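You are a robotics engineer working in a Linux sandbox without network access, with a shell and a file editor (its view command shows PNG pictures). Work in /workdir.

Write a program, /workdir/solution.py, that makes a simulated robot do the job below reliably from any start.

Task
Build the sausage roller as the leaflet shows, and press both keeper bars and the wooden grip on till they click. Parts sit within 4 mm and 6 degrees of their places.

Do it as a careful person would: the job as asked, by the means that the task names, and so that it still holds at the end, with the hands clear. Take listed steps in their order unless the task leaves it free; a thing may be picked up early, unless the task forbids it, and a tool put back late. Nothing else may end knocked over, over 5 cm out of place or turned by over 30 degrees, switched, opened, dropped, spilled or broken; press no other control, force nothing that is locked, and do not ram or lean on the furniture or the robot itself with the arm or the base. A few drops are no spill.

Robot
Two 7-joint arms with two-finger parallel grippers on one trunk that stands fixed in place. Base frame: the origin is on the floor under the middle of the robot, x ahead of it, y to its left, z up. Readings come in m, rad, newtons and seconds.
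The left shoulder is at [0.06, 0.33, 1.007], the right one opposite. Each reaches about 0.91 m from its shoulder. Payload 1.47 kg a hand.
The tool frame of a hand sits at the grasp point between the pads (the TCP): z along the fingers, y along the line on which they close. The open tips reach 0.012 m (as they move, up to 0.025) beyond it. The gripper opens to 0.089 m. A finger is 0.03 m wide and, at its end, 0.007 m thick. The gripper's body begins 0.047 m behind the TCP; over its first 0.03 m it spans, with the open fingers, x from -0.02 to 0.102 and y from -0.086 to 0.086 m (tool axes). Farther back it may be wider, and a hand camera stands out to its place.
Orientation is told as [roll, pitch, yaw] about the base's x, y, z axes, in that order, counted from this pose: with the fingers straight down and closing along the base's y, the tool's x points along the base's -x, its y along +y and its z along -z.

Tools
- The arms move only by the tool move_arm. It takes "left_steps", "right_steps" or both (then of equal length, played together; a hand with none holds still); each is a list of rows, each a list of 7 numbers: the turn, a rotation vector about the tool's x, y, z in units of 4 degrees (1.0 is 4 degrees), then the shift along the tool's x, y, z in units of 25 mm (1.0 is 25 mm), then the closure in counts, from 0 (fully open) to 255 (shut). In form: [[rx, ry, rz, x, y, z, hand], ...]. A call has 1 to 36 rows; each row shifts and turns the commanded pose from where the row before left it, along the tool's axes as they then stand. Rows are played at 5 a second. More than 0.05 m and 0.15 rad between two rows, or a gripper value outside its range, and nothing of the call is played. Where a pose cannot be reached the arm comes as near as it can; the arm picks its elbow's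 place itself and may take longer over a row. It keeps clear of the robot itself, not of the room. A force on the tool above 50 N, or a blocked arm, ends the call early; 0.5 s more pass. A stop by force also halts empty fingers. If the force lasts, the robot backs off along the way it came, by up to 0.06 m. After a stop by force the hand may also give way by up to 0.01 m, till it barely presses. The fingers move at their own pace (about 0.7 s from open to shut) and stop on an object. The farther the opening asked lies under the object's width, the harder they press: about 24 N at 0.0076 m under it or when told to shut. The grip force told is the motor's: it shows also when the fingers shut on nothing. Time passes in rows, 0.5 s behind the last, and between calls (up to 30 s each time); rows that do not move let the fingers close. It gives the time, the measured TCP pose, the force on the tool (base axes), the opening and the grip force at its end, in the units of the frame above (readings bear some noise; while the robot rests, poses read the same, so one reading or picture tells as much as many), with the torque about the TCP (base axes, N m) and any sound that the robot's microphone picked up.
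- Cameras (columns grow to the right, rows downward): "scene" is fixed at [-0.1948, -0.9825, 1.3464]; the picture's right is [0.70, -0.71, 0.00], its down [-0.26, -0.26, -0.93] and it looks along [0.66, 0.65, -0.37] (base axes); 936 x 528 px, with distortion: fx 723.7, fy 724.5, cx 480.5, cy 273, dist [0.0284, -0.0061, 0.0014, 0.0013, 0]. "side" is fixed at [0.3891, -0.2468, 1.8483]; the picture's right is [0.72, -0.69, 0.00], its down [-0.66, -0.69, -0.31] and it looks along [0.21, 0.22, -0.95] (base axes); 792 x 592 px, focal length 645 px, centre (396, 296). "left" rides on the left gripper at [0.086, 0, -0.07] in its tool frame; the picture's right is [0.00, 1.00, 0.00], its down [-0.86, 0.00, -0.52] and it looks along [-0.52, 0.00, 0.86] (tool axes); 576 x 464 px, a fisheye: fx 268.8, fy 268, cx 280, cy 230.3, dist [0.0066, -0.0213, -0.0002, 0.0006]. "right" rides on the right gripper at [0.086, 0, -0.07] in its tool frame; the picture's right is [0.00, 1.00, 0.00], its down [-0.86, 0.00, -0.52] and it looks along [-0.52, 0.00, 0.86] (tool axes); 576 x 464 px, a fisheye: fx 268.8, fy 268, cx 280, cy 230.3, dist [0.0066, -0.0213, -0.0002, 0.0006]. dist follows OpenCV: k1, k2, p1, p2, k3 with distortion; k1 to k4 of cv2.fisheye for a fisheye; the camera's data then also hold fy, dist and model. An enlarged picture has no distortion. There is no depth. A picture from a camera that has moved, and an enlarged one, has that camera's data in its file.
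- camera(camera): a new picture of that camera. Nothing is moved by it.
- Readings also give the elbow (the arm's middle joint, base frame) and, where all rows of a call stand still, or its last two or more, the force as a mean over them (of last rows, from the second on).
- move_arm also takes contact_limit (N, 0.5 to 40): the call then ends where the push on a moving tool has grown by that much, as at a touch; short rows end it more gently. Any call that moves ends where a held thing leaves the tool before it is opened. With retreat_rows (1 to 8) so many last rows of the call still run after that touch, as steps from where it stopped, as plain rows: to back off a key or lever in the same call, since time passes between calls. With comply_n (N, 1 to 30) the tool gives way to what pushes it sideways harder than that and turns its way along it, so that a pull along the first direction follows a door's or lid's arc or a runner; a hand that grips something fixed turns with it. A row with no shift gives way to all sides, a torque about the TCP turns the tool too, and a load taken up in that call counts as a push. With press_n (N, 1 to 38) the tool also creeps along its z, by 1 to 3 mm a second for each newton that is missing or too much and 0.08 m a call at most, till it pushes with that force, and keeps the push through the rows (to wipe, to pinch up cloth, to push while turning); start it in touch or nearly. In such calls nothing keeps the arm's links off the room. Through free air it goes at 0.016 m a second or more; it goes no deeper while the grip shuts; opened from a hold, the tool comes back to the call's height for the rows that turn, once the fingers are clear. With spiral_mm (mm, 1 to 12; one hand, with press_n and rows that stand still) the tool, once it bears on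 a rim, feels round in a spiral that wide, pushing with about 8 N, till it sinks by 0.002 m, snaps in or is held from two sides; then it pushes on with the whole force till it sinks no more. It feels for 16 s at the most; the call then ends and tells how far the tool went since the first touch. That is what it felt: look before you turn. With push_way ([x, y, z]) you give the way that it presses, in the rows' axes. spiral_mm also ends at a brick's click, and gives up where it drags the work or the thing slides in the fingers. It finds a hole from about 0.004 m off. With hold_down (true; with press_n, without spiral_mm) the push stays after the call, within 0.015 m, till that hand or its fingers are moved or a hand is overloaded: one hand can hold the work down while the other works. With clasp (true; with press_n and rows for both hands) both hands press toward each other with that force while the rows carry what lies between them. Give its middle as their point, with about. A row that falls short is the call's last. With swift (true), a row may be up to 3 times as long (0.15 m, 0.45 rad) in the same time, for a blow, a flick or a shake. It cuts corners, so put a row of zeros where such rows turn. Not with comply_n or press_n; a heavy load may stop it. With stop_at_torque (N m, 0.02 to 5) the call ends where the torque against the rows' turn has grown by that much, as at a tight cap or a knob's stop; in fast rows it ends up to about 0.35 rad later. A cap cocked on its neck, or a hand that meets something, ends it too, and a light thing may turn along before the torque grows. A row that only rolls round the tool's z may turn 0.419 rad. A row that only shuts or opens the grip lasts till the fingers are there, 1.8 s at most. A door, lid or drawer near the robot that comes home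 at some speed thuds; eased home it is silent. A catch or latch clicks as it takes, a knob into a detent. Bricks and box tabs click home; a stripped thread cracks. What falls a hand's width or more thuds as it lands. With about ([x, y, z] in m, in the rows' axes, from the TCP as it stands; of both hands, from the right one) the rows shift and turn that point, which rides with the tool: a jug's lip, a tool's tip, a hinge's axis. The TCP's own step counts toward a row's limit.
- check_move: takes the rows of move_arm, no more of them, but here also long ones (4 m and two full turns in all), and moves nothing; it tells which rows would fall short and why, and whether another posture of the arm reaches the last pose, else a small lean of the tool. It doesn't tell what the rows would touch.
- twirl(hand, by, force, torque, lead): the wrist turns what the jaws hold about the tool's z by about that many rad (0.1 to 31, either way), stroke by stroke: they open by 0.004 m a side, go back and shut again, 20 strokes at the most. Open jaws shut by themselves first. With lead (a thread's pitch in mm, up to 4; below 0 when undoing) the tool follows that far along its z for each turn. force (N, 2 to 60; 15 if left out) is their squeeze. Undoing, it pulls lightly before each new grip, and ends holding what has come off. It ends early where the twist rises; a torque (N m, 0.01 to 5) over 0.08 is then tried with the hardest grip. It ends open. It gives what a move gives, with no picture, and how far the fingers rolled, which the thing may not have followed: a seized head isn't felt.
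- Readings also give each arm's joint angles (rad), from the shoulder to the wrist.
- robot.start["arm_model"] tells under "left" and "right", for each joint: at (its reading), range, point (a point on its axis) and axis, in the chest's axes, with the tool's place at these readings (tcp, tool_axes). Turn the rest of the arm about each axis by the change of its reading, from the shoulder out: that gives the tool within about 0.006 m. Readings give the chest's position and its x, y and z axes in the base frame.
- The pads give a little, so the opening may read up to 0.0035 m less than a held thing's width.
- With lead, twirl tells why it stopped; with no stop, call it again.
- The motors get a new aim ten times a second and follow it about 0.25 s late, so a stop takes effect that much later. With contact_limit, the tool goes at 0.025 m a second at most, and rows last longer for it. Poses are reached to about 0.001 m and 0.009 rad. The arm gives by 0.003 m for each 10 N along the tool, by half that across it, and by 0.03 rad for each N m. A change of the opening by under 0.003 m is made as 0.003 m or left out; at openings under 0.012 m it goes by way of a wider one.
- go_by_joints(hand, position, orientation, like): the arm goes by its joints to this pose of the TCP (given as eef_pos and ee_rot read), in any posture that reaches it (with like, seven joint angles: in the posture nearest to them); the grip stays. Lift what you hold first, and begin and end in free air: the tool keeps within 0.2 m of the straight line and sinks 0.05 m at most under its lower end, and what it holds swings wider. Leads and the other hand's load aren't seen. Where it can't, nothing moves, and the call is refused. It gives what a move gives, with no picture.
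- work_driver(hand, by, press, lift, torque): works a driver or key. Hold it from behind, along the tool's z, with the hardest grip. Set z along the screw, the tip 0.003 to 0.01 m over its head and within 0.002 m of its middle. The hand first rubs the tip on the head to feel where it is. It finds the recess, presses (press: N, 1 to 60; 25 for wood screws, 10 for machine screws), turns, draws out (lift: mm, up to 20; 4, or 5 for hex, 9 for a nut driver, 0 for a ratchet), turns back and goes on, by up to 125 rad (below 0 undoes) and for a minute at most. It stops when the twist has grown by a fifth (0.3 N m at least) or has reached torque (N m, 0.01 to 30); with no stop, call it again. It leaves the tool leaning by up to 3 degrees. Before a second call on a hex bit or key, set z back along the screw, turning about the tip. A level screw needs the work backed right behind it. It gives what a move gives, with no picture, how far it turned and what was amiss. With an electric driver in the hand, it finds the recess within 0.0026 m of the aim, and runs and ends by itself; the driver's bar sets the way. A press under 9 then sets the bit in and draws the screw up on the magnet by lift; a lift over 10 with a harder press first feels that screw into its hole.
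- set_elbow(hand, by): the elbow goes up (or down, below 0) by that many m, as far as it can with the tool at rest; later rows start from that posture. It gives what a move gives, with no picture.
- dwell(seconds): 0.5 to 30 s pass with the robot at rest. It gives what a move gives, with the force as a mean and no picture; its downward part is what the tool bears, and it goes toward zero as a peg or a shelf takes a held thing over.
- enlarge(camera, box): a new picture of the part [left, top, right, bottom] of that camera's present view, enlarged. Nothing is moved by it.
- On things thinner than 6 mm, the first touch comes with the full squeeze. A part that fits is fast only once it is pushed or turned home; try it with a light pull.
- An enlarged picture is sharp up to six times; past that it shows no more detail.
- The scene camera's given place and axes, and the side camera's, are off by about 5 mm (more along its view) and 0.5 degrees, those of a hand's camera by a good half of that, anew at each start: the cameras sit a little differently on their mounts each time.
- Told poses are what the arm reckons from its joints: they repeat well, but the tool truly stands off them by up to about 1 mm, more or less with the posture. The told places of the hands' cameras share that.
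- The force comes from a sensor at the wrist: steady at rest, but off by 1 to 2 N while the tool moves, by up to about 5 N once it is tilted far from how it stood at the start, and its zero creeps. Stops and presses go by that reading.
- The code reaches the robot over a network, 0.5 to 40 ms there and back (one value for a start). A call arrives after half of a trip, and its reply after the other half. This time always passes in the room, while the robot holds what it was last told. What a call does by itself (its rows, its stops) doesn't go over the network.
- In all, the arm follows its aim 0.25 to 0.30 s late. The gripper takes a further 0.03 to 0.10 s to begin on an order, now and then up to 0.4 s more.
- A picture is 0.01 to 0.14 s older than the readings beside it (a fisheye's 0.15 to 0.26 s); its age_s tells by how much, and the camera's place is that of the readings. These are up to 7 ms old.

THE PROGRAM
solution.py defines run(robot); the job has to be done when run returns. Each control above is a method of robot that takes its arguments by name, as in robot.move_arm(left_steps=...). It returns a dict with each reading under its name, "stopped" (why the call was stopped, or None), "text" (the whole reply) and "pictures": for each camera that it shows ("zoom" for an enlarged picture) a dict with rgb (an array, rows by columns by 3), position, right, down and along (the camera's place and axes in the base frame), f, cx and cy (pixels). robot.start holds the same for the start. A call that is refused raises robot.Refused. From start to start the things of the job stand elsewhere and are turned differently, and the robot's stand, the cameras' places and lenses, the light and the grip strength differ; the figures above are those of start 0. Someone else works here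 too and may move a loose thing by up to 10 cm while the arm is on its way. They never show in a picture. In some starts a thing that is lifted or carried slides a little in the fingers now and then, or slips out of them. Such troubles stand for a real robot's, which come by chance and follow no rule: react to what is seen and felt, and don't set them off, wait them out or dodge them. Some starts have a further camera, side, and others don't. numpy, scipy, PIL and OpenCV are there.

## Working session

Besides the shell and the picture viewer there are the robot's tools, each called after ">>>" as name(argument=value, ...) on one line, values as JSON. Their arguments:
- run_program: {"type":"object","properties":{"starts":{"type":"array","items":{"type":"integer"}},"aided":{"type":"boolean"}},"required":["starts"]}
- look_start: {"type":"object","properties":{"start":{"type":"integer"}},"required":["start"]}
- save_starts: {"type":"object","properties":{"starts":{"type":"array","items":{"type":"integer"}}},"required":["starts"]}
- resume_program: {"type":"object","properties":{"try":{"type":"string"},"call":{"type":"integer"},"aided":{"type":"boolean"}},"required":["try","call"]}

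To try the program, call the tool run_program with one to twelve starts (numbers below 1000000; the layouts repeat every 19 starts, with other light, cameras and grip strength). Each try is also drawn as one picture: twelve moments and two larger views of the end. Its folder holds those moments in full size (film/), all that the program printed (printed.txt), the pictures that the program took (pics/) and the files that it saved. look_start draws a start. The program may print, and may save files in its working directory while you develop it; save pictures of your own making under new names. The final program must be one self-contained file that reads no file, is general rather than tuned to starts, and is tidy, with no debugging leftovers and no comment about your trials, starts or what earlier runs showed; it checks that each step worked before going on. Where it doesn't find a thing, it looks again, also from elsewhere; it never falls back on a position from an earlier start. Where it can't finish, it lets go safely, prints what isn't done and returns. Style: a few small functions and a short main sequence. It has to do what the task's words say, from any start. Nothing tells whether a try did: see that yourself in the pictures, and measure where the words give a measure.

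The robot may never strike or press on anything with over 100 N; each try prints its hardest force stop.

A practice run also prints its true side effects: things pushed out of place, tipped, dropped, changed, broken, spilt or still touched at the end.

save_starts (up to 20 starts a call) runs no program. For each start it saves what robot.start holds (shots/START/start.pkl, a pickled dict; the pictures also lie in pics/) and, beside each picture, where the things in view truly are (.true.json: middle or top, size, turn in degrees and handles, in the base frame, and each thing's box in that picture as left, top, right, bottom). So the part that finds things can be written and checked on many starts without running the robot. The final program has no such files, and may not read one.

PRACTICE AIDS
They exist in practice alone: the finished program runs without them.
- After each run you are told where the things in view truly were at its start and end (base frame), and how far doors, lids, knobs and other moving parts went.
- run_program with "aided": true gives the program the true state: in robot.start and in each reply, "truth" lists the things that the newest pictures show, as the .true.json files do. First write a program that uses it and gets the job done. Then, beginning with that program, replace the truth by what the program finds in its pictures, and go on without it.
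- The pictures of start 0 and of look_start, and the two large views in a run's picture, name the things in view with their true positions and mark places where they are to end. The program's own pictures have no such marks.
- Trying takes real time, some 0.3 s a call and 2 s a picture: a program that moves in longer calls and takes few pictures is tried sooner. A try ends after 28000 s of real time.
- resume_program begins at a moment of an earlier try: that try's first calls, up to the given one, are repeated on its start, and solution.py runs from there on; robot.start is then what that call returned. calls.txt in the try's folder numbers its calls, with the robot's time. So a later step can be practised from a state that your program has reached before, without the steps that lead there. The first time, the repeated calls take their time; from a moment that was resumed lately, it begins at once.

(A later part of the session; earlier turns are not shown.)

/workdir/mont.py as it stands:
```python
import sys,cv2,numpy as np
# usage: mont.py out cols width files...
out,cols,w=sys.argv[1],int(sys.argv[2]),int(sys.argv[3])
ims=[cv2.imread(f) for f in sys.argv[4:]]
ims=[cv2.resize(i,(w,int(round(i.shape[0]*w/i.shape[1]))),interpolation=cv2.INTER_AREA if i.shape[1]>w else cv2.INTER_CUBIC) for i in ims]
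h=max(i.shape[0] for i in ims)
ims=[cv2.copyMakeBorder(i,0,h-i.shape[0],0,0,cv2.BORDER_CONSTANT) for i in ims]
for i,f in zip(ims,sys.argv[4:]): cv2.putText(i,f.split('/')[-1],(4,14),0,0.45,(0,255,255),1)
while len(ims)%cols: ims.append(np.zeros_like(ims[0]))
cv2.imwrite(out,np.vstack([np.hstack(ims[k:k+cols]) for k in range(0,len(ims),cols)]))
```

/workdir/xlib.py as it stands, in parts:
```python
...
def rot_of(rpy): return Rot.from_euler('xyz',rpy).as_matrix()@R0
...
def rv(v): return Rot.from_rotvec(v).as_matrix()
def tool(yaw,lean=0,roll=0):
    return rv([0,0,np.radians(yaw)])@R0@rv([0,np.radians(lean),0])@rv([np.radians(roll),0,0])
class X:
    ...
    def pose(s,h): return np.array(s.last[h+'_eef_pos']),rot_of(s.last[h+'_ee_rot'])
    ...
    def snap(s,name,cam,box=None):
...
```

>>> run_program(starts=[5])

```text
start 5: the program ran to its end; ended at 8 s after 15 calls; force stops 0; side effects: none; picture: runs/003_start5/film.png
truly, at the start (base frame, m): sausage roller frame middle [0.714, 0.001, 0.767], turned 84.0 degrees; notched side rail middle [0.701, 0.389, 0.764], turned 4.0 degrees; notched side rail middle [0.704, 0.344, 0.764], turned 4.0 degrees; steel roller middle [0.607, -0.276, 0.755], turned -92.0 degrees; steel roller middle [0.659, -0.277, 0.755], turned -92.0 degrees; steel roller middle [0.711, -0.279, 0.755], turned -92.0 degrees; steel roller middle [0.763, -0.281, 0.755], turned -92.0 degrees; steel roller middle [0.815, -0.283, 0.755], turned -92.0 degrees; black keeper bar middle [0.707, 0.299, 0.751], turned -86.0 degrees; black keeper bar middle [0.71, 0.254, 0.751], turned -86.0 degrees; wooden roller grip middle [0.605, 0.206, 0.758], turned 33.0 degrees
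truly, at the end (base frame, m): sausage roller frame middle [0.714, 0.001, 0.767], turned 84.0 degrees; notched side rail middle [0.701, 0.389, 0.764], turned 4.0 degrees; notched side rail middle [0.704, 0.344, 0.764], turned 4.0 degrees; steel roller middle [0.607, -0.276, 0.755], turned -92.0 degrees; steel roller middle [0.659, -0.277, 0.755], turned -92.0 degrees; steel roller middle [0.711, -0.279, 0.755], turned -92.0 degrees; steel roller middle [0.763, -0.281, 0.755], turned -92.0 degrees; steel roller middle [0.815, -0.283, 0.755], turned -92.0 degrees; black keeper bar middle [0.707, 0.299, 0.751], turned -86.0 degrees; black keeper bar middle [0.71, 0.254, 0.751], turned -86.0 degrees; wooden roller grip middle [0.605, 0.206, 0.758], turned 33.0 degrees; roller rail tray middle [0.707, 0.296, 0.751], turned -86.0 degrees; sausage roller leaflet middle [0.975, -0.015, 0.873], turned -88.0 degrees
/workdir/runs/003_start5 True
move left err [ 0.3  0.5 -0.2] [ 0.    0.11 -0.11] None q [-0.056, 0.253, 0.124, 1.777, -0.035, 1.117, -3.065] F [-0.2, 0.2, -0.4] w 0.0889 t 2.5 real 2.4 []
t: 2.5
left_eef_pos: [0.6003, 0.3005, 0.9498]
left_ee_rot: [0.0, 0.002, -0.002]
left_force: [-0.2, 0.2, -0.4]
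left_ft_torque: [-0.03, -0.03, 0.0]
left_grip_width: 0.0889
left_grasp_force: 0.1
left_joint angles: [-0.056, 0.253, 0.124, 1.777, -0.035, 1.117, -3.065]
left_elbow: [0.1841, 0.3312, 1.278]
right_eef_pos: [0.4555, -0.6616, 1.0519]
right_ee_rot: [0.0, -0.002, 0.002]
right_force: [-0.1, 0.2, 0.3]
right_ft_torque: [-0.04, -0.01, 0.0]
right_grip_width: 0.0889
right_grasp_force: 0.1
right_joint angles: [-0.206, 0.145, -0.536, 1.646, 0.075, 1.37, 2.388]
right_elbow: [0.1399, -0.374, 1.29]
left joints allow a turn about the tool's z of: [0.0, -6.283]
chest position: [0.0003, -0.0001, 1.0069]
chest axes: [[1.0, 0.0, 0.0], [0.0, 1.0, 0.0], [0.0, 0.0, 1.0]]
snap a0 (464, 576, 3) 268.8 280.0 230.3 [ 5.162e-01  5.000e-04 -8.564e-01] real 1.6
snap a1 (576, 576, 3) 274.6 267.8 246.8 [ 5.170e-01  5.000e-04 -8.559e-01] real 1.3
snap a2 (576, 576, 3) 134.3 287.8 287.8 [ 5.176e-01  5.000e-04 -8.556e-01] real 1.1
snap a3 (576, 576, 3) 246.1 527.5 48.2 [ 5.180e-01  7.000e-04 -8.554e-01] real 1.0
move left err [0.3 0.1 0. ] [0.   0.   0.29] None q [-0.054, 0.251, 0.122, 1.777, -0.033, 1.115, -3.058] F [-0.2, 0.0, 0.0] w 0.0 t 4.0 real 1.5 []
move left err [-0.5 -0.8 -0.3] [ 0.    0.   -0.17] None q [-0.054, 0.25, 0.124, 1.78, -0.035, 1.114, -3.065] F [0.1, -0.1, -0.2] w 0.0 t 4.8 real 0.9 []
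snap a4 (464, 576, 3) 268.8 280.0 230.3 [ 5.177e-01 -4.000e-04 -8.556e-01] real 1.4
move left err [-9.6 86.6 13.3] [-2.000e-02 -1.300e-01  3.952e+01] None q [-0.625, 1.534, 1.986, 1.573, -1.532, 1.984, -3.06] F [-0.3, -0.3, 0.0] w 0.0889 t 7.4 real 2.9 []
snap a5 (464, 576, 3) 268.8 280.0 230.3 [ 0.331  -0.3975 -0.8558] real 2.0
move left err [-69.8 186.5  33.2] [ 28.08 -13.43 126.95] None q [-0.623, 1.532, 1.984, 1.573, -1.531, 1.984, -3.06] F [0.1, 0.1, 0.0] w 0.0889 t 8.2 real 1.0 []
snap a6 (464, 576, 3) 268.8 280.0 230.3 [ 0.3305 -0.3967 -0.8564] real 1.4
snap a7 (592, 792, 3) 813.3 396.0 296.0 [ 0.263   0.0747 -0.9619] real 1.0
snap a8 (528, 936, 3) 723.7 480.5 273.0 [ 0.5447  0.8021 -0.2448] real 1.7
{'stopped': None, 'text': 'every row is in reach', 'every row is in reach': '', 'pictures': {}}
```

```bash
cd /workdir; F=runs/003_start5; python3 mont.py tmp/a.png 3 530 $F/a{0,1,2,3,4,8}.png; cat $F/calls.txt | cut -c1-200
```

```text
1 2.5 s move_arm
2 2.5 s camera
3 2.5 s enlarge
4 2.6 s enlarge
5 2.7 s enlarge
6 4.0 s move_arm
7 4.8 s move_arm
8 4.8 s camera
9 7.4 s move_arm
10 7.4 s camera
11 8.2 s move_arm
12 8.2 s camera
13 8.3 s camera
14 8.3 s camera
15 8.4 s check_move
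```

View /workdir/tmp/a.png

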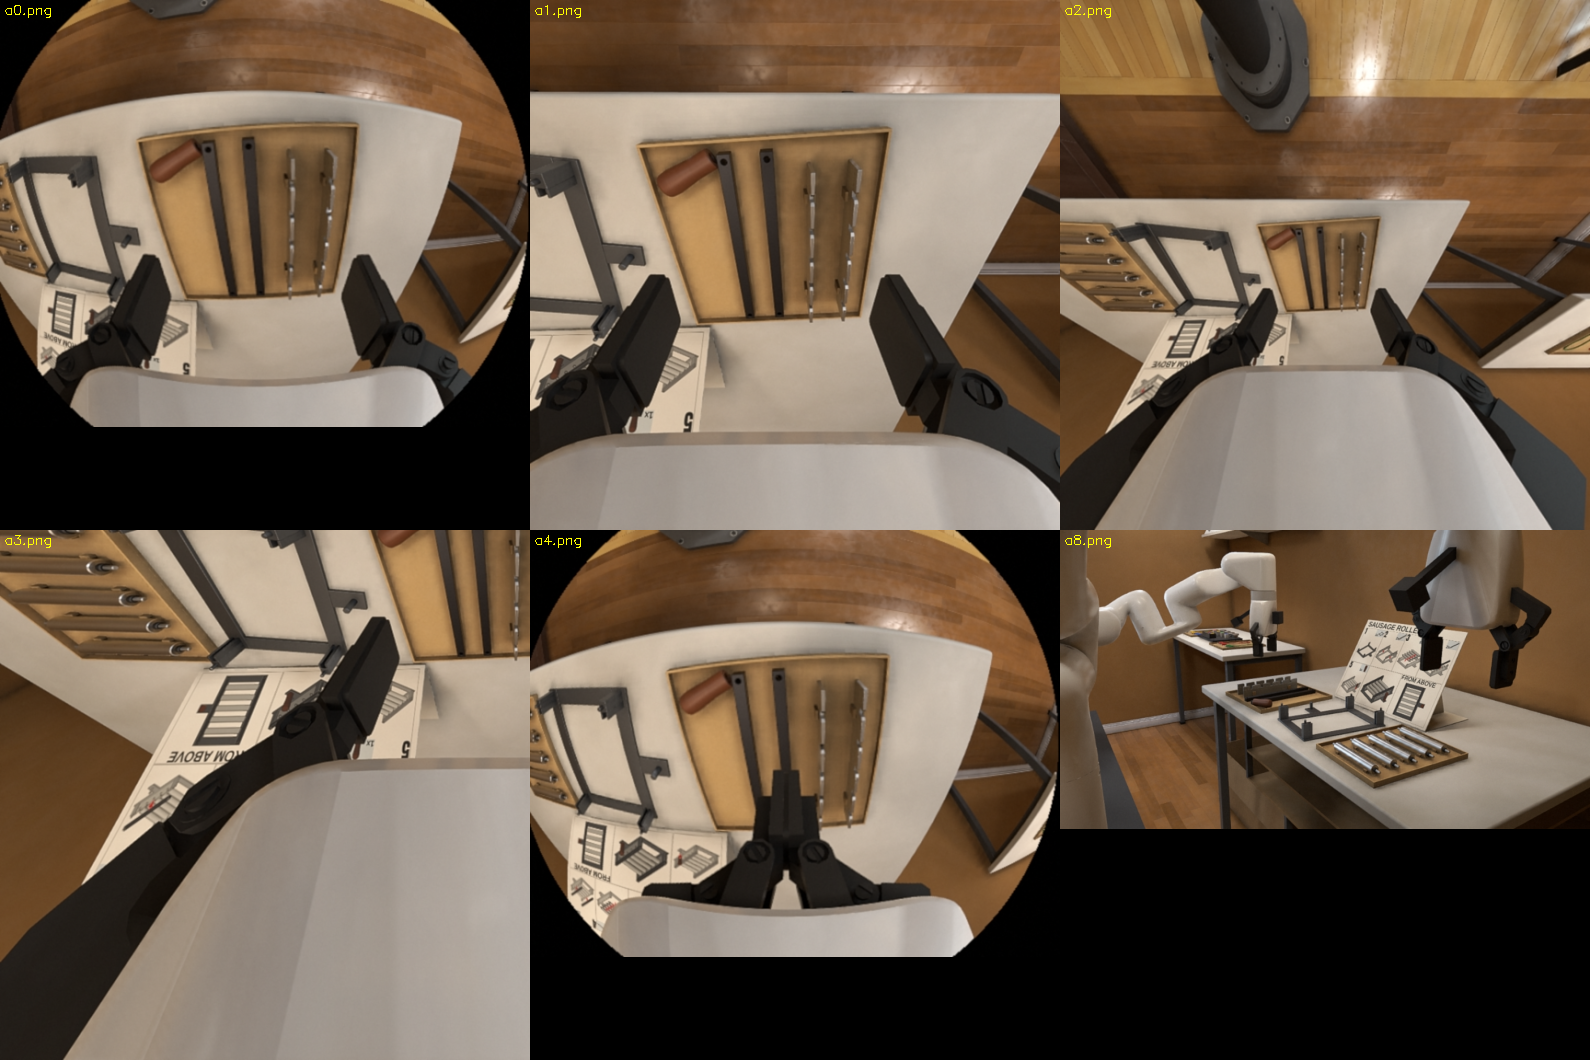

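```bash
cd /workdir
cat >> xlib.py <<'E'
def project(p,P):
    d=np.atleast_2d(P)-p['position']; x,y,z=d@p['right'],d@p['down'],d@p['along']
    if p.get('model')=='fisheye':
        r=np.hypot(x,y)+1e-12; t=np.arctan2(r,z); k=p['dist']
        td=t*(1+k[0]*t**2+k[1]*t**4+k[2]*t**6+k[3]*t**8)
        return np.c_[p['cx']+p['f']*td*x/r,p['cy']+p['fy']*td*y/r]
    return np.c_[p['cx']+p['f']*x/z,p['cy']+p.get('fy',p['f'])*y/z]
class Y(X):
    def __init__(s,robot):
        super().__init__(robot); s.ang={}
        for h in('left','right'):
            s.ang[h]=np.array([0. if robot.start[h+'_joint angles'][6]<0 else 360.,0,0])
    def go(s,h,p,yaw,lean=0,roll=0,g=None,step=0.04,still=1,**kw):
        if g is not None: s.g[h]=g
        p0,Ra=s.pose(h); a0=s.ang[h]; a1=np.array([yaw,lean,roll],float); p=np.array(p,float)
        n=max(1,int(np.ceil(max(np.linalg.norm(p-p0)/step,np.abs(a1-a0).sum()/7.5))))
        rows=[]; pp,RR=p0,Ra
        for i in range(1,n+1):
            q=p0+(p-p0)*i/n; Q=tool(*(a0+(a1-a0)*i/n))
            rows.append([float(v) for v in [*(Rot.from_matrix(RR.T@Q).as_rotvec()/np.radians(4)),*(RR.T@(q-pp)/0.025),s.g[h]]]); pp,RR=q,Q
        rows+=[[0,0,0,0,0,0,s.g[h]]]*still
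        t=time.time()
        for k in range(0,len(rows),36): s.last=s.r.move_arm(**{h+'_steps':rows[k:k+36]},**kw)
        s.ang[h]=a1; q,Q=s.pose(h); R=tool(*a1)
        print('go',h,'err',((q-p)*1000).round(1),np.degrees(Rot.from_matrix(Q@R.T).as_rotvec()).round(2),s.last['stopped'],'q',s.last[h+'_joint angles'],'F',s.last[h+'_force'],'w',s.last[h+'_grip_width'],'t',s.last['t'],'real %.1f'%(time.time()-t))
        return s.last
    def cam(s,h):
        p=dict(s.r.start['pictures'][h]); t,R=s.pose(h)
        p['position']=t+R@[0.086,0,-0.07]; p['right']=R@[0,1,0]; p['down']=R@[-0.8559,0,-0.5171]; p['along']=R@[-0.5171,0,0.8559]
        return p
    def look(s,name,h,P,size):
        P=np.array(P); c=s.cam(h); uv=project(c,P)[0]; r=size/np.linalg.norm(P-c['position'])*268/2
        box=[max(0,uv[0]-r),max(0,uv[1]-r),min(576,uv[0]+r),min(464,uv[1]+r)]
        try: return s.snap(name,h,box)
        except Exception as e: print(name,box,e)
E
cat > solution.py <<'E'
import sys; sys.path.insert(0,'/workdir')
from xlib import *
def run(robot):
    x=Y(robot)
    x.go('left',[0.62,0.12,0.95],180,0)
    P=np.array([0.62,0.12,0.95])
    print('small moves')
    for i in range(4):
        x.go('left',P,180,0)
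    for i in range(3):
        x.last=robot.move_arm(left_steps=[[0,0,0,0,0,0,0]]); print('zero',x.last['left_eef_pos'],x.last['left_ee_rot'],x.last['left_joint angles'])
    for i in range(8):
        x.last=robot.move_arm(left_steps=[[0,0,0,0.008,0,0,0]]); print('0.2mm x',x.last['left_eef_pos'],x.last['left_ee_rot'],x.last['left_joint angles'])
    for i in range(6):
        x.last=robot.move_arm(left_steps=[[0,0,0.025,0,0,0,0]]); print('0.1deg z',x.last['left_eef_pos'],x.last['left_ee_rot'],x.last['left_joint angles'])
    for i in range(3):
        x.last=robot.dwell(seconds=0.5); print('dwell',x.last['left_eef_pos'],x.last['left_ee_rot'],x.last['left_joint angles'])
    c=np.array([0.711,-0.024,0.74]); Rf=rv([0,0,np.radians(84)])
    F=lambda a,b,z: c+Rf@[a,b,z]
    k=0
    for pos,yaw,lean in [([0.66,0.04,0.88],180,-10),([0.66,0.04,0.88],90,0),([0.66,0.04,0.88],10,0),([0.70,0.055,0.84],180,-20),([0.62,0.10,0.84],270,0)]:
        x.go('left',pos,yaw,lean,still=3)
        x.snap(f'f{k}_full','left')
        x.look(f'f{k}_wide','left',F(0,0,0.0),0.30)
        for j,(a,b) in enumerate([(0.08,0.115),(0.08,-0.115),(-0.08,0.115),(-0.08,-0.115)]):
            x.look(f'f{k}_p{j}','left',F(a,b,0.03),0.07)
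        x.look(f'f{k}_tab','left',F(0.125,0,0.01),0.07)
        k+=1
    x.go('left',[0.62,0.20,0.92],270,0)
    for k,(pos,yaw,lean) in enumerate([([0.70,0.34,0.86],270,0),([0.69,0.28,0.85],180,0),([0.68,0.37,0.83],90,0),([0.62,0.22,0.85],90,0)]):
        x.go('left',pos,yaw,lean,still=3)
        x.snap(f't{k}_full','left')
        x.look(f't{k}_wide','left',[0.70,0.33,0.76],0.26)
        x.look(f't{k}_rail','left',[0.70,0.344,0.77],0.08)
        x.look(f't{k}_railend','left',[0.79,0.35,0.77],0.08)
        x.look(f't{k}_bar','left',[0.82,0.28,0.755],0.08)
        x.look(f't{k}_grip','left',[0.605,0.206,0.755],0.09)
E
```

```text
(no output)
```

>>> run_program(starts=[5], aided=true)

```text
start 5: the program crashed; ended at 40 s after 58 calls; force stops 0; side effects: none; picture: runs/004_start5/film.png
truly, at the start (base frame, m): sausage roller frame middle [0.714, 0.001, 0.767], turned 84.0 degrees; notched side rail middle [0.701, 0.389, 0.764], turned 4.0 degrees; notched side rail middle [0.704, 0.344, 0.764], turned 4.0 degrees; steel roller middle [0.607, -0.276, 0.755], turned -92.0 degrees; steel roller middle [0.659, -0.277, 0.755], turned -92.0 degrees; steel roller middle [0.711, -0.279, 0.755], turned -92.0 degrees; steel roller middle [0.763, -0.281, 0.755], turned -92.0 degrees; steel roller middle [0.815, -0.283, 0.755], turned -92.0 degrees; black keeper bar middle [0.707, 0.299, 0.751], turned -86.0 degrees; black keeper bar middle [0.71, 0.254, 0.751], turned -86.0 degrees; wooden roller grip middle [0.605, 0.206, 0.758], turned 33.0 degrees
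truly, at the end (base frame, m): sausage roller frame middle [0.714, 0.001, 0.767], turned 84.0 degrees; notched side rail middle [0.701, 0.389, 0.764], turned 4.0 degrees; notched side rail middle [0.704, 0.344, 0.764], turned 4.0 degrees; steel roller middle [0.607, -0.276, 0.755], turned -92.0 degrees; steel roller middle [0.659, -0.277, 0.755], turned -92.0 degrees; steel roller middle [0.711, -0.279, 0.755], turned -92.0 degrees; steel roller middle [0.763, -0.281, 0.755], turned -92.0 degrees; steel roller middle [0.815, -0.283, 0.755], turned -92.0 degrees; black keeper bar middle [0.707, 0.299, 0.751], turned -86.0 degrees; black keeper bar middle [0.71, 0.254, 0.751], turned -86.0 degrees; wooden roller grip middle [0.605, 0.206, 0.758], turned 33.0 degrees; roller rail tray middle [0.707, 0.296, 0.751], turned -86.0 degrees; sausage roller leaflet middle [0.975, -0.015, 0.873], turned -88.0 degrees; roller tray middle [0.711, -0.279, 0.747], turned -92.0 degrees
snap f1_p3 (576, 576, 3) 432.9 928.3 928.3 [-0.0024  0.5176 -0.8557] real 1.3
snap f1_tab (576, 576, 3) 1924.3 804.1 112.1 [-0.0024  0.5176 -0.8557] real 1.2
go left err [-0.1 -0.4  0.1] [-0.13  0.09 -0.09] None q [0.265, 0.801, 0.304, 1.155, -0.229, 1.216, -2.407] F [-0.1, 0.1, 0.1] w 0.0889 t 35.7 real 3.1
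snap f2_full (464, 576, 3) 268.8 280.0 230.3 [ 0.5081  0.0883 -0.8568] real 2.3
snap f2_wide (576, 576, 3) 280.7 451.1 291.1 [ 0.5081  0.0883 -0.8568] real 1.2
snap f2_p0 (576, 576, 3) 1245.0 -7.9 763.7 [ 0.5081  0.0883 -0.8568] real 1.4
snap f2_p1 (576, 576, 3) 2086.9 485.7 -662.2 [ 0.5081  0.0883 -0.8568] real 1.5
snap f2_p2 (576, 576, 3) 744.7 941.8 849.4 [ 0.5081  0.0883 -0.8568] real 1.3
snap f2_p3 (576, 576, 3) 1600.5 1408.4 -283.0 [ 0.5081  0.0883 -0.8568] real 1.3
snap f2_tab (576, 576, 3) 2004.0 -112.6 11.3 [ 0.5081  0.0883 -0.8568] real 1.4
go left err [-18.4  -6.   16.6] [ -5.33  -7.34 -71.86] None q [0.492, 1.218, -0.073, 0.435, -0.075, 1.63, -0.794] F [-0.4, -0.2, -0.1] w 0.0889 t 39.8 real 5.2
snap f3_full (464, 576, 3) 268.8 280.0 230.3 [-0.2085  0.6449 -0.7353] real 1.8
snap f3_wide (576, 576, 3) 134.3 287.8 287.8 [-0.2083  0.6449 -0.7353] real 1.5
snap f3_p0 (576, 576, 3) 1478.1 -240.8 213.4 [-0.2081  0.645  -0.7353] real 1.5
snap f3_p1 (576, 576, 3) 540.5 965.9 589.5 [-0.2081  0.645  -0.7353] real 1.6
snap f3_p2 (576, 576, 3) 358.6 -193.1 768.8 [-0.2082  0.6451 -0.7351] real 1.4
f3_p3 [np.float64(81.54323264436141), 0, np.float64(181.61089392748016), np.float64(-37.151028432120455)] -37.151028432120455 is not a number from 0 to 464
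snap f3_tab (576, 576, 3) 1602.7 741.3 358.6 [-0.2083  0.6452 -0.7351] real 1.4
Traceback (most recent call last):
  File "solution.py", line 22, in run
    x.go('left',pos,yaw,lean,still=3)
    ~~~~^^^^^^^^^^^^^^^^^^^^^^^^^^^^^
  File "/workdir/xlib.py", line 62, in go
    for k in range(0,len(rows),36): s.last=s.r.move_arm(**{h+'_steps':rows[k:k+36]},**kw)
                                           ~~~~~~~~~~~~^^^^^^^^^^^^^^^^^^^^^^^^^^^^^^^^^^
Refused: row 1 steps farther than a row can; nothing moved
```

```bash
cd /workdir; F=runs/004_start5; grep -v '^snap' $F/printed.txt | head -40 | cut -c1-190;  python3 mont.py tmp/a.png 4 400 $F/f0_{full,wide,p0,p1,p2,p3,tab}.png $F/f1_{full,wide,p0,p1,tab}.png
```

```text
go left err [ 0.8  0.2 -0.6] [-0.17 -0.17  0.09] None q [0.534, 0.457, -0.225, 1.494, 0.108, 1.197, 0.295] F [0.0, -0.1, 0.0] w 0.0889 t 5.6 real 6.2
small moves
go left err [-0.9 -0.2 -0.5] [0.11 0.17 0.09] None q [0.536, 0.461, -0.225, 1.487, 0.105, 1.21, 0.297] F [0.0, -0.2, 0.1] w 0.0889 t 6.6 real 1.9
go left err [0.6 0.1 0.7] [0.11 0.17 0.09] None q [0.534, 0.464, -0.225, 1.478, 0.106, 1.215, 0.295] F [-0.1, -0.1, 0.0] w 0.0889 t 7.6 real 1.1
go left err [ 0.5  0.1 -0.4] [-0.23 -0.17 -0.38] None q [0.532, 0.456, -0.223, 1.494, 0.106, 1.197, 0.286] F [0.0, 0.1, -0.1] w 0.0889 t 8.6 real 1.0
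go left err [-0.3  0.3  0. ] [0.06 0.23 0.09] None q [0.534, 0.461, -0.225, 1.487, 0.105, 1.211, 0.297] F [0.1, 0.0, 0.0] w 0.0889 t 9.6 real 1.0
zero [0.6197, 0.1203, 0.9499] [-0.001, -0.004, -3.14] [0.534, 0.461, -0.225, 1.487, 0.105, 1.211, 0.297]
zero [0.6196, 0.1203, 0.9499] [-0.001, -0.004, -3.14] [0.534, 0.461, -0.225, 1.487, 0.105, 1.211, 0.297]
zero [0.6196, 0.1203, 0.9499] [-0.001, -0.004, -3.14] [0.534, 0.461, -0.225, 1.487, 0.105, 1.211, 0.297]
0.2mm x [0.6196, 0.1203, 0.9499] [-0.001, -0.004, -3.14] [0.534, 0.461, -0.225, 1.487, 0.105, 1.211, 0.297]
0.2mm x [0.6196, 0.1203, 0.9499] [-0.001, -0.004, -3.14] [0.534, 0.461, -0.225, 1.487, 0.105, 1.211, 0.297]
0.2mm x [0.6203, 0.1198, 0.9497] [-0.001, -0.004, -3.14] [0.534, 0.464, -0.225, 1.482, 0.106, 1.213, 0.297]
0.2mm x [0.6204, 0.1197, 0.9498] [-0.001, -0.004, -3.14] [0.534, 0.464, -0.225, 1.482, 0.106, 1.213, 0.297]
0.2mm x [0.6204, 0.1197, 0.9498] [-0.001, -0.004, -3.14] [0.534, 0.464, -0.225, 1.482, 0.106, 1.213, 0.297]
0.2mm x [0.6204, 0.1197, 0.9498] [-0.001, -0.004, -3.14] [0.534, 0.464, -0.225, 1.482, 0.106, 1.213, 0.297]
0.2mm x [0.6204, 0.1197, 0.9498] [-0.001, -0.004, -3.14] [0.534, 0.464, -0.225, 1.482, 0.106, 1.213, 0.297]
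0.2mm x [0.6209, 0.1207, 0.9499] [-0.001, -0.004, -3.14] [0.532, 0.464, -0.225, 1.48, 0.106, 1.213, 0.295]
0.1deg z [0.6208, 0.1206, 0.9499] [-0.001, -0.004, -3.14] [0.532, 0.464, -0.225, 1.48, 0.106, 1.213, 0.295]
0.1deg z [0.6208, 0.1206, 0.9499] [-0.001, -0.004, -3.14] [0.532, 0.464, -0.225, 1.48, 0.106, 1.213, 0.295]
0.1deg z [0.6208, 0.1206, 0.9499] [-0.001, -0.004, -3.14] [0.532, 0.464, -0.225, 1.48, 0.106, 1.213, 0.295]
0.1deg z [0.6208, 0.1206, 0.9499] [-0.001, -0.004, -3.14] [0.532, 0.464, -0.225, 1.48, 0.106, 1.213, 0.295]
0.1deg z [0.6208, 0.1206, 0.9499] [-0.002, -0.004, 3.135] [0.531, 0.464, -0.223, 1.48, 0.105, 1.213, 0.286]
0.1deg z [0.6208, 0.1206, 0.9499] [-0.002, -0.004, 3.135] [0.531, 0.464, -0.223, 1.48, 0.105, 1.213, 0.286]
dwell [0.6208, 0.1206, 0.9499] [-0.002, -0.004, 3.135] [0.531, 0.464, -0.223, 1.48, 0.105, 1.213, 0.286]
dwell [0.6208, 0.1206, 0.9499] [-0.002, -0.004, 3.135] [0.531, 0.464, -0.223, 1.48, 0.105, 1.213, 0.286]
dwell [0.6208, 0.1206, 0.9499] [-0.002, -0.004, 3.135] [0.531, 0.464, -0.223, 1.48, 0.105, 1.213, 0.286]
go left err [ 0.4 -0.1  0.3] [ 0.28 -0.32 -0.25] None q [0.476, 1.052, -0.141, 0.665, 0.183, 1.59, 0.38] F [-0.5, -0.3, 0.2] w 0.0889 t 27.6 real 1.9
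f0_p1 [np.float64(221.4334592282237), 0, np.float64(324.5694111362049), np.float64(-17.508507697390122)] -17.508507697390122 is not a number from 0 to 464
go left err [ 0.1 -0.2  0.5] [0.  0.  0.3] None q [0.426, 0.78, 0.04, 1.159, -0.03, 1.203, -1.101] F [-0.4, -0.1, -0.1] w 0.0889 t 31.9 real 4.2
go left err [-0.1 -0.4  0.1] [-0.13  0.09 -0.09] None q [0.265, 0.801, 0.304, 1.155, -0.229, 1.216, -2.407] F [-0.1, 0.1, 0.1] w 0.0889 t 35.7 real 3.1
go left err [-18.4  -6.   16.6] [ -5.33  -7.34 -71.86] None q [0.492, 1.218, -0.073, 0.435, -0.075, 1.63, -0.794] F [-0.4, -0.2, -0.1] w 0.0889 t 39.8 real 5.2
f3_p3 [np.float64(81.54323264436141), 0, np.float64(181.61089392748016), np.float64(-37.151028432120455)] -37.151028432120455 is not a number from 0 to 464
Traceback (most recent call last):
  File "solution.py", line 22, in run
    x.go('left',pos,yaw,lean,still=3)
Traceback (most recent call last):
  File "/workdir/mont.py", line 5, in <module>
    ims=[cv2.resize(i,(w,int(round(i.shape[0]*w/i.shape[1]))),interpolation=cv2.INTER_AREA if i.shape[1]>w else cv2.INTER_CUBIC) for i in ims]
                                   ^^^^^^^
AttributeError: 'NoneType' object has no attribute 'shape'
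```

View /workdir/tmp/a.png

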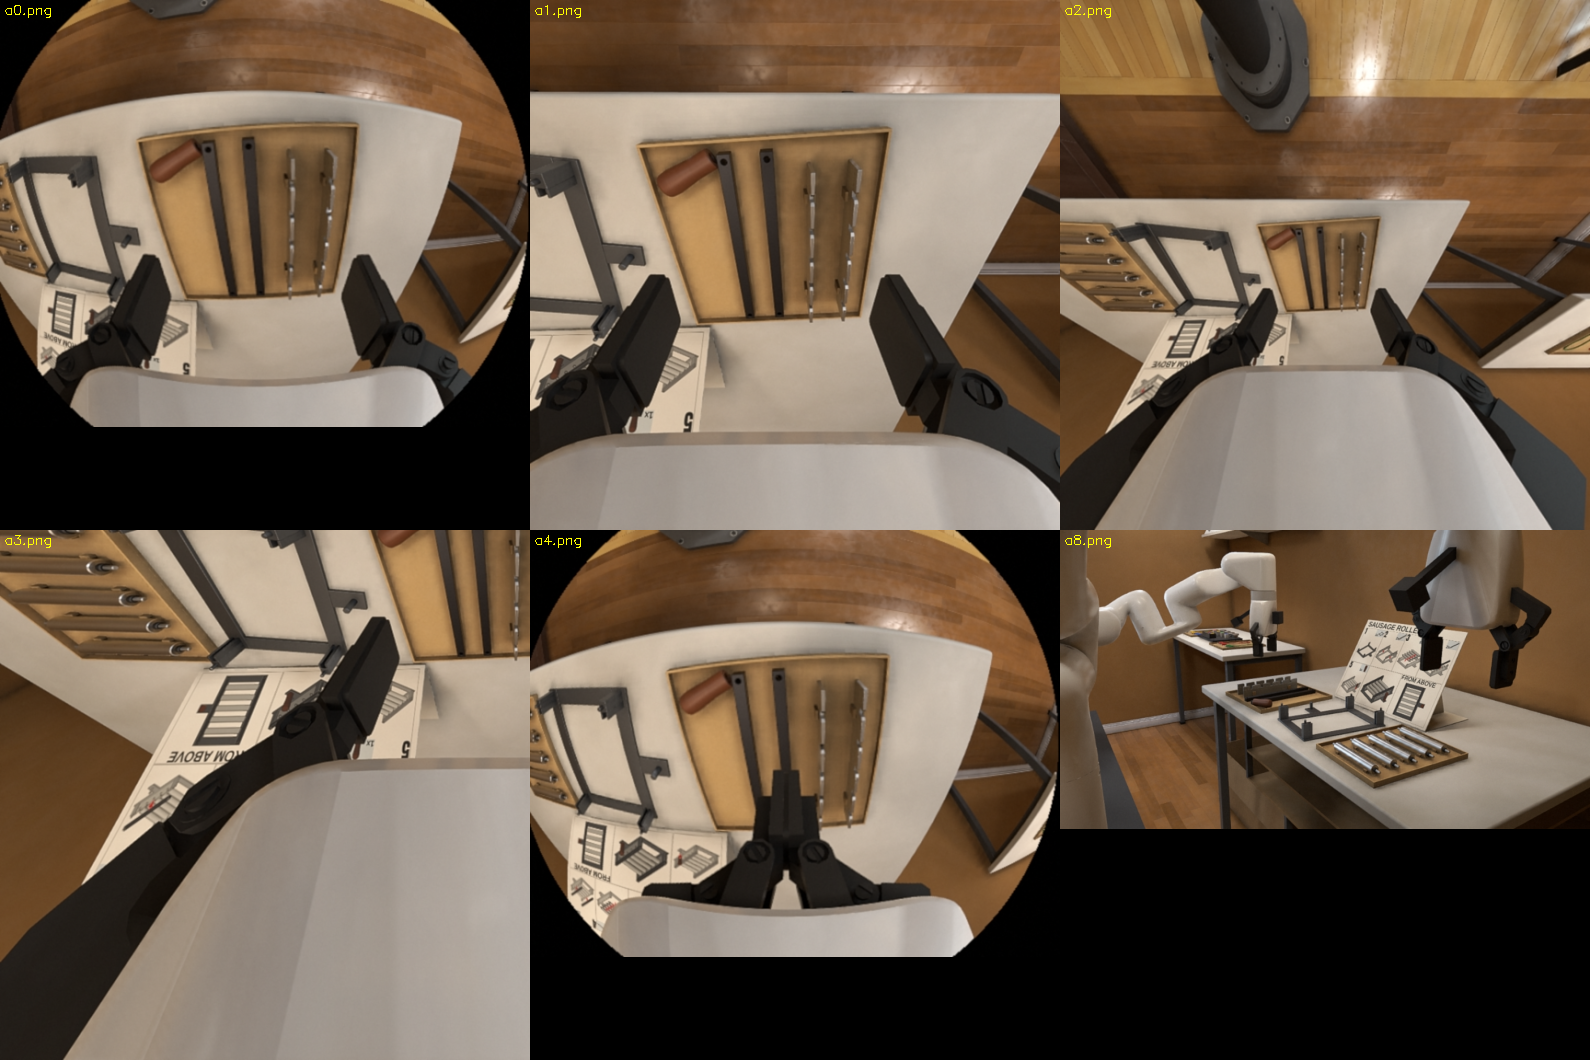

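```bash
cd /workdir; cat > solution.py <<'E'
import sys; sys.path.insert(0,'/workdir')
from xlib import *
def run(robot):
    x=Y(robot)
    x.go('left',[0.66,0.10,0.90],180,20)
    log=[]; cmd=np.zeros(6)
    def step(d,tag):
        nonlocal cmd
        d=np.array(d,float); cmd=cmd+d
        r=robot.move_arm(left_steps=[[*(d[:3]/4).tolist(),*(d[3:]/25).tolist(),0]])
        log.append((tag,cmd.copy(),r['left_eef_pos'],r['left_ee_rot'],r['left_joint angles'],r['t']))
    step(np.zeros(6),'zero')
    for ax in range(6):
        e=np.eye(6)[ax]*(0.12 if ax<3 else 0.25)
        for i in range(10): step(e,f'up{ax}')
        for i in range(10): step(-e,f'dn{ax}')
    rng=np.random.default_rng(0)
    for i in range(12):
        d=rng.normal(size=6); d[:3]*=2/np.linalg.norm(d[:3]); d[3:]*=5/np.linalg.norm(d[3:])
        step(d,'out'); step(-d,'back')
    pickle.dump(log,open('log.pkl','wb'))
E
```

```text
(no output)
```

>>> run_program(starts=[5], aided=true)

```text
start 5: the program ran to its end; ended at 121 s after 146 calls; force stops 0; side effects: none; picture: runs/005_start5/film.png
truly, at the start (base frame, m): sausage roller frame middle [0.714, 0.001, 0.767], turned 84.0 degrees; notched side rail middle [0.701, 0.389, 0.764], turned 4.0 degrees; notched side rail middle [0.704, 0.344, 0.764], turned 4.0 degrees; steel roller middle [0.607, -0.276, 0.755], turned -92.0 degrees; steel roller middle [0.659, -0.277, 0.755], turned -92.0 degrees; steel roller middle [0.711, -0.279, 0.755], turned -92.0 degrees; steel roller middle [0.763, -0.281, 0.755], turned -92.0 degrees; steel roller middle [0.815, -0.283, 0.755], turned -92.0 degrees; black keeper bar middle [0.707, 0.299, 0.751], turned -86.0 degrees; black keeper bar middle [0.71, 0.254, 0.751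], turned -86.0 degrees; wooden roller grip middle [0.605, 0.206, 0.758], turned 33.0 degrees
truly, at the end (base frame, m): sausage roller frame middle [0.714, 0.001, 0.767], turned 84.0 degrees; notched side rail middle [0.701, 0.389, 0.764], turned 4.0 degrees; notched side rail middle [0.704, 0.344, 0.764], turned 4.0 degrees; steel roller middle [0.607, -0.276, 0.755], turned -92.0 degrees; steel roller middle [0.659, -0.277, 0.755], turned -92.0 degrees; steel roller middle [0.711, -0.279, 0.755], turned -92.0 degrees; steel roller middle [0.763, -0.281, 0.755], turned -92.0 degrees; steel roller middle [0.815, -0.283, 0.755], turned -92.0 degrees; black keeper bar middle [0.707, 0.299, 0.751], turned -86.0 degrees; black keeper bar middle [0.71, 0.254, 0.751], turned -86.0 degrees; wooden roller grip middle [0.605, 0.206, 0.758], turned 33.0 degrees; roller rail tray middle [0.707, 0.296, 0.751], turned -86.0 degrees; sausage roller leaflet middle [0.975, -0.015, 0.873], turned -88.0 degrees; roller tray middle [0.711, -0.279, 0.747], turned -92.0 degrees
go left err [ 0.3 -0.2  0.4] [ 0.11 -0.11  0.13] None q [0.798, 0.476, -0.456, 1.773, 0.105, 0.613, 0.346] F [0.5, 0.5, -0.5] w 0.0889 t 6.3 real 5.9
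```

```bash
cd /workdir; cat > tmp/an.py <<'E'
import sys,glob; sys.path.insert(0,'/workdir')
from xlib import *
log=pickle.load(open(sorted(glob.glob('runs/*/log.pkl'))[-1],'rb'))
p0=np.array([0.66,0.10,0.90]); Ra=tool(180,20); q0=np.array(log[0][4])
last=None
for tag,c,p,r,q,t in log:
    m=np.r_[np.degrees(Rot.from_matrix(Ra.T@rot_of(r)).as_rotvec()),Ra.T@(np.array(p)-p0)*1000]
    dq=np.round((np.array(q)-q0)/0.001745).astype(int)
    if tag=='out': print('out  err',(m-c).round(2)); continue
    if last is None or np.abs(dq-last).max()>0 or tag=='back':
        print(tag,'%.2f'%c[np.abs(c).argmax()],m.round(2),dq)
    last=dq
E
python3 -c "
import numpy as np; np.set_printoptions(suppress=True,linewidth=150)
exec(open('tmp/an.py').read())"
```

```text
zero 0.00 [ 0.15  0.11 -0.09  0.55  0.1  -0.33] [0 0 0 0 0 0 0]
up0 0.48 [ 0.15  0.11 -0.09  0.36 -0.5  -0.4 ] [-1  0  1  0  0  0 -1]
up0 0.60 [ 0.77 -0.    0.09  1.27 -0.8  -0.28] [ 2  3 -3 -5 -6  6  4]
up0 1.08 [ 0.91 -0.01 -0.3   1.05 -0.6  -0.26] [ 4  3 -5 -6 -7  7 10]
up0 1.20 [ 0.91 -0.01 -0.3   1.02 -0.6  -0.16] [ 4  4 -5 -6 -7  7 10]
dn0 0.48 [ 0.73 -0.    0.19  1.11 -0.7  -0.13] [ 2  3 -3 -5 -6  6  4]
dn0 0.36 [ 0.15  0.11 -0.09  0.48 -0.3  -0.15] [-2  0  1 -1  0  0 -1]
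dn0 0.24 [ 0.15  0.11 -0.09  0.96 -0.4  -0.29] [-2  0  1 -1  0  0  0]
up1 0.48 [-0.16  0.51 -0.19  0.73 -0.4  -0.26] [-1 -3  1  5  1 -9  0]
up1 0.60 [-0.16  0.51 -0.19  0.86 -0.5  -0.32] [-1 -2  1  5  1 -9  0]
up1 0.84 [ 0.26  0.8  -0.09  0.83 -0.6  -0.23] [  3  -2  -3   6  -5 -11   5]
up1 0.96 [ 0.22  0.8   0.02  0.73 -0.4  -0.26] [  3  -2  -2   6  -5 -11   5]
up1 1.08 [-0.04  1.2  -0.19  0.68 -0.4  -0.39] [  4  -5  -2  12  -5 -19   5]
up1 1.20 [-0.08  1.2  -0.08  0.61 -0.5  -0.2 ] [  3  -4  -2  12  -5 -19   5]
dn1 0.72 [ 0.22  0.8   0.02  0.7  -0.5  -0.17] [  3  -2  -2   6  -6 -11   5]
dn1 0.48 [-0.1   0.51 -0.19  0.61 -0.3  -0.2 ] [-2 -3  2  5  0 -9  0]
dn1 0.24 [-0.1   0.51 -0.19  0.73 -0.6  -0.26] [-2 -3  1  5  0 -9  0]
dn1 0.12 [ 0.15  0.11 -0.09  0.96 -0.5  -0.29] [-2  0  1 -1 -1  0  0]
up2 0.36 [-0.01  0.05  0.35  0.7  -0.5  -0.17] [-4 -1  4  0  0 -1 -6]
up2 0.96 [-0.19  0.05  0.84  0.73 -0.5  -0.26] [ -7  -2   6   1   1  -3 -12]
dn2 0.60 [-0.01  0.11  0.35  0.86 -0.5  -0.32] [-4 -1  4  0  0 -1 -6]
dn2 0.12 [ 0.15  0.11 -0.09  0.86 -0.5  -0.32] [-2  0  2 -1 -1  0  0]
up3 1.25 [ 0.15  0.11 -0.09  1.58  0.1   0.04] [-3  2  2 -4  0  1  0]
up3 1.50 [ 0.15  0.11 -0.09  1.58  0.1   0.04] [-3  2  2 -3  0  1  0]
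up3 2.00 [ 0.15  0.11 -0.09  2.49 -0.9  -0.69] [-4  1  2 -5  0  2 -1]
up3 2.25 [ 0.15  0.11 -0.09  2.16 -0.7  -0.38] [-4  1  2 -4  0  2 -1]
dn3 0.75 [ 0.15  0.11 -0.09  0.97 -0.2  -0.92] [-2 -1  2 -1 -2  0  1]
dn3 0.50 [ 0.15  0.11 -0.09  1.04 -0.3  -1.11] [-2 -1  2 -1 -1  1  1]
dn3 0.25 [ 0.15  0.11 -0.09  0.5  -0.2   0.08] [-2  0  2  0 -1 -1  1]
dn3 0.00 [ 0.15  0.11 -0.09  0.86 -0.1  -0.32] [-2  0  2 -1 -1  0  1]
up4 1.00 [ 0.15  0.11 -0.09  0.17  0.6  -0.47] [-1  0  2  0 -2  0  2]
up4 1.25 [ 0.15  0.11 -0.09  0.21  0.6  -0.56] [-1 -1  2  0 -2  0  2]
up4 1.50 [ 0.15  0.11 -0.09  0.21  0.6  -0.56] [-1  0  2  0 -2  0  2]
up4 1.75 [ 0.15  0.11 -0.09  1.02  1.1  -0.16] [-2  1  3 -3 -1  1  2]
up4 2.25 [ 0.15  0.11 -0.09  1.02  1.   -0.16] [-2  1  2 -3 -1  1  2]
up4 2.50 [ 0.15  0.11 -0.09  0.45  2.1  -0.37] [-1  1  2 -3 -2  1  3]
dn4 2.00 [ 0.15  0.11 -0.09  1.02  1.1  -0.16] [-2  1  3 -3 -1  1  2]
dn4 1.00 [ 0.15  0.11 -0.09  0.23  0.5  -0.34] [-1 -1  2  0 -2  0  2]
dn4 0.50 [ 0.15  0.11 -0.09  0.89 -0.   -0.1 ] [-3  0  3 -1 -1  0  1]
dn4 0.25 [ 0.15  0.11 -0.09  0.79 -0.   -0.14] [-3  0  2 -1 -2  0  1]
up5 0.75 [ 0.15  0.11 -0.09  0.36  0.1   0.77] [-3  1  3  0 -1 -1  1]
up5 1.00 [ 0.15  0.11 -0.09  0.59  0.2   0.43] [-3  0  3 -1 -1 -1  1]
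up5 1.75 [ 0.15  0.11 -0.09  0.31 -0.2   1.5 ] [-3  1  3  0 -1 -2  1]
dn5 1.25 [ 0.15  0.11 -0.09  0.79 -0.2   0.18] [-3  0  3 -1 -1 -1  1]
out  err [ 0.1   0.01 -0.22  0.64 -0.31 -0.  ]
back 0.00 [ 0.15  0.11 -0.09 -0.04 -0.8   0.41] [-3 -1  3  1 -2 -1  1]
out  err [-0.28  0.23 -0.26  0.71 -0.09 -0.88]
back 0.00 [ 0.2  -0.   -0.09  0.36  0.4  -0.4 ] [-3  0  4 -3 -4  3  3]
out  err [ 0.31  0.18 -0.27  0.2  -0.18 -0.2 ]
back 0.00 [ 0.03 -0.   -0.09  0.58 -0.8  -0.43] [-6 -1  5 -1 -2  0  1]
out  err [ 0.23  0.15 -0.19  0.37 -0.57 -0.14]
back 0.00 [ 0.15  0.28 -0.09  0.51 -0.2  -0.24] [-4 -2  5  2 -5 -4  4]
out  err [-0.25  0.06 -0.06  1.01 -0.63 -0.57]
back 0.00 [ 0.11  0.28  0.02  0.38 -0.2  -0.18] [-5 -2  6  2 -6 -4  4]
out  err [ 0.04  0.35  0.    0.66 -0.47 -0.71]
back 0.00 [-0.04 -0.12 -0.19  0.82 -1.4   0.09] [-10  -1   9  -2  -2   1   0]
out  err [-0.19  0.35 -0.04  0.47 -0.25 -0.09]
back 0.00 [ 0.03  0.11 -0.09  1.18 -0.8  -0.32] [-9 -2  9 -1 -5  0  2]
out  err [-0.02  0.21 -0.27  1.94 -1.36 -0.84]
back 0.00 [ 0.1  -0.    0.03  0.09 -0.    0.35] [-10  -1  10   0  -6   0   2]
out  err [-0.05 -0.07  0.13 -0.02 -0.18  0.69]
back 0.00 [-0.12 -0.    0.02 -0.15  0.3  -0.16] [-11  -3  12   1  -6  -1   3]
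out  err [ 0.05  0.35 -0.13 -0.87 -0.02  0.34]
back 0.00 [ 0.07  0.4  -0.19  0.04 -0.4  -0.41] [ -8  -5  10   5 -10  -6   8]
out  err [ 0.03  0.12 -0.24  0.27 -0.74 -1.11]
back 0.00 [-0.01  0.11  0.02 -0.1  -0.2   0.28] [-11  -3  13   2  -8  -3   4]
out  err [-0.04 -0.02 -0.14  0.83 -0.51 -0.58]
back 0.00 [ 0.1   0.17  0.03  0.31 -0.2   0.32] [-12  -3  13   1 -10  -3   5]
```

```bash
cd /workdir
cat > solution.py <<'E'
import sys; sys.path.insert(0,'/workdir')
from xlib import *
def run(robot):
    x=Y(robot)
    x.go('left',[0.62,0.12,0.95],180,10)
    c=np.array([0.711,-0.024,0.74]); Rf=rv([0,0,np.radians(84)])
    F=lambda a,b,z: c+Rf@[a,b,z]
    k=3
    for pos,yaw,lean in [([0.70,0.055,0.85],174,20),([0.69,-0.08,0.85],174,25),([0.66,0.02,0.86],90,15)]:
        x.go('left',pos,yaw,lean,still=3)
        x.snap(f'f{k}_full','left')
        x.look(f'f{k}_wide','left',F(0,0,0.0),0.22)
        for j,(a,b) in enumerate([(0.08,0.115),(0.08,-0.115),(-0.08,0.115),(-0.08,-0.115)]):
            x.look(f'f{k}_p{j}','left',F(a,b,0.03),0.07)
        x.look(f'f{k}_tab','left',F(0.125,0,0.01),0.07)
        k+=1
    x.go('left',[0.62,0.20,0.92],180,0)
    for k,(pos,yaw,lean) in enumerate([([0.70,0.34,0.85],270,0),([0.70,0.344,0.84],184,20),([0.72,0.254,0.82],184,20),([0.68,0.39,0.83],90,0),([0.62,0.22,0.83],120,0),([0.60,0.205,0.83],213,0),([0.60,0.205,0.83],33,0)]):
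        x.go('left',pos,yaw,lean,still=3)
        x.snap(f't{k}_full','left')
        x.look(f't{k}_wide','left',[0.70,0.33,0.76],0.2)
        if k<4:
            x.look(f't{k}_rail','left',[0.70,0.344,0.77],0.08)
            x.look(f't{k}_railend','left',[0.79,0.35,0.77],0.08)
            x.look(f't{k}_bar','left',[0.82,0.28,0.755],0.08)
        else: x.look(f't{k}_grip','left',[0.605,0.206,0.755],0.09)
    x.go('left',[0.55,0.4,1.0],90,0)
    x.go('right',[0.6,-0.35,0.95],180,0)
    for k,(pos,yaw,lean) in enumerate([([0.65,-0.28,0.90],180,0),([0.66,-0.277,0.82],268,10),([0.62,-0.277,0.82],180,0)]):
        x.go('right',pos,yaw,lean,still=3)
        x.snap(f'r{k}_full','right')
        x.look(f'r{k}_wide','right',[0.68,-0.28,0.755],0.2)
        x.look(f'r{k}_e0','right',[0.66,-0.20,0.755],0.06)
        x.look(f'r{k}_e1','right',[0.66,-0.355,0.755],0.06)
    # the right hand looks at the left gripper
    x.go('right',[0.55,-0.2,1.0],180,0)
    x.go('right',[0.50,-0.03,0.98],270,0)
    x.go('left',[0.55,0.3,1.0],180,0)
    for g in (0,128,200,255):
        x.go('left',[0.50,0.17,0.95],90 if 0 else 180,0,g=g,still=5)
        x.snap(f'g{g}_own','left',[170,230,400,420])
        p=robot.start['pictures']['scene']; uv=project(p,[0.50,0.17,0.98])[0]
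        x.snap(f'g{g}_scene','scene',[uv[0]-70,uv[1]-50,uv[0]+70,uv[1]+50])
E
```

```text
(no output)
```

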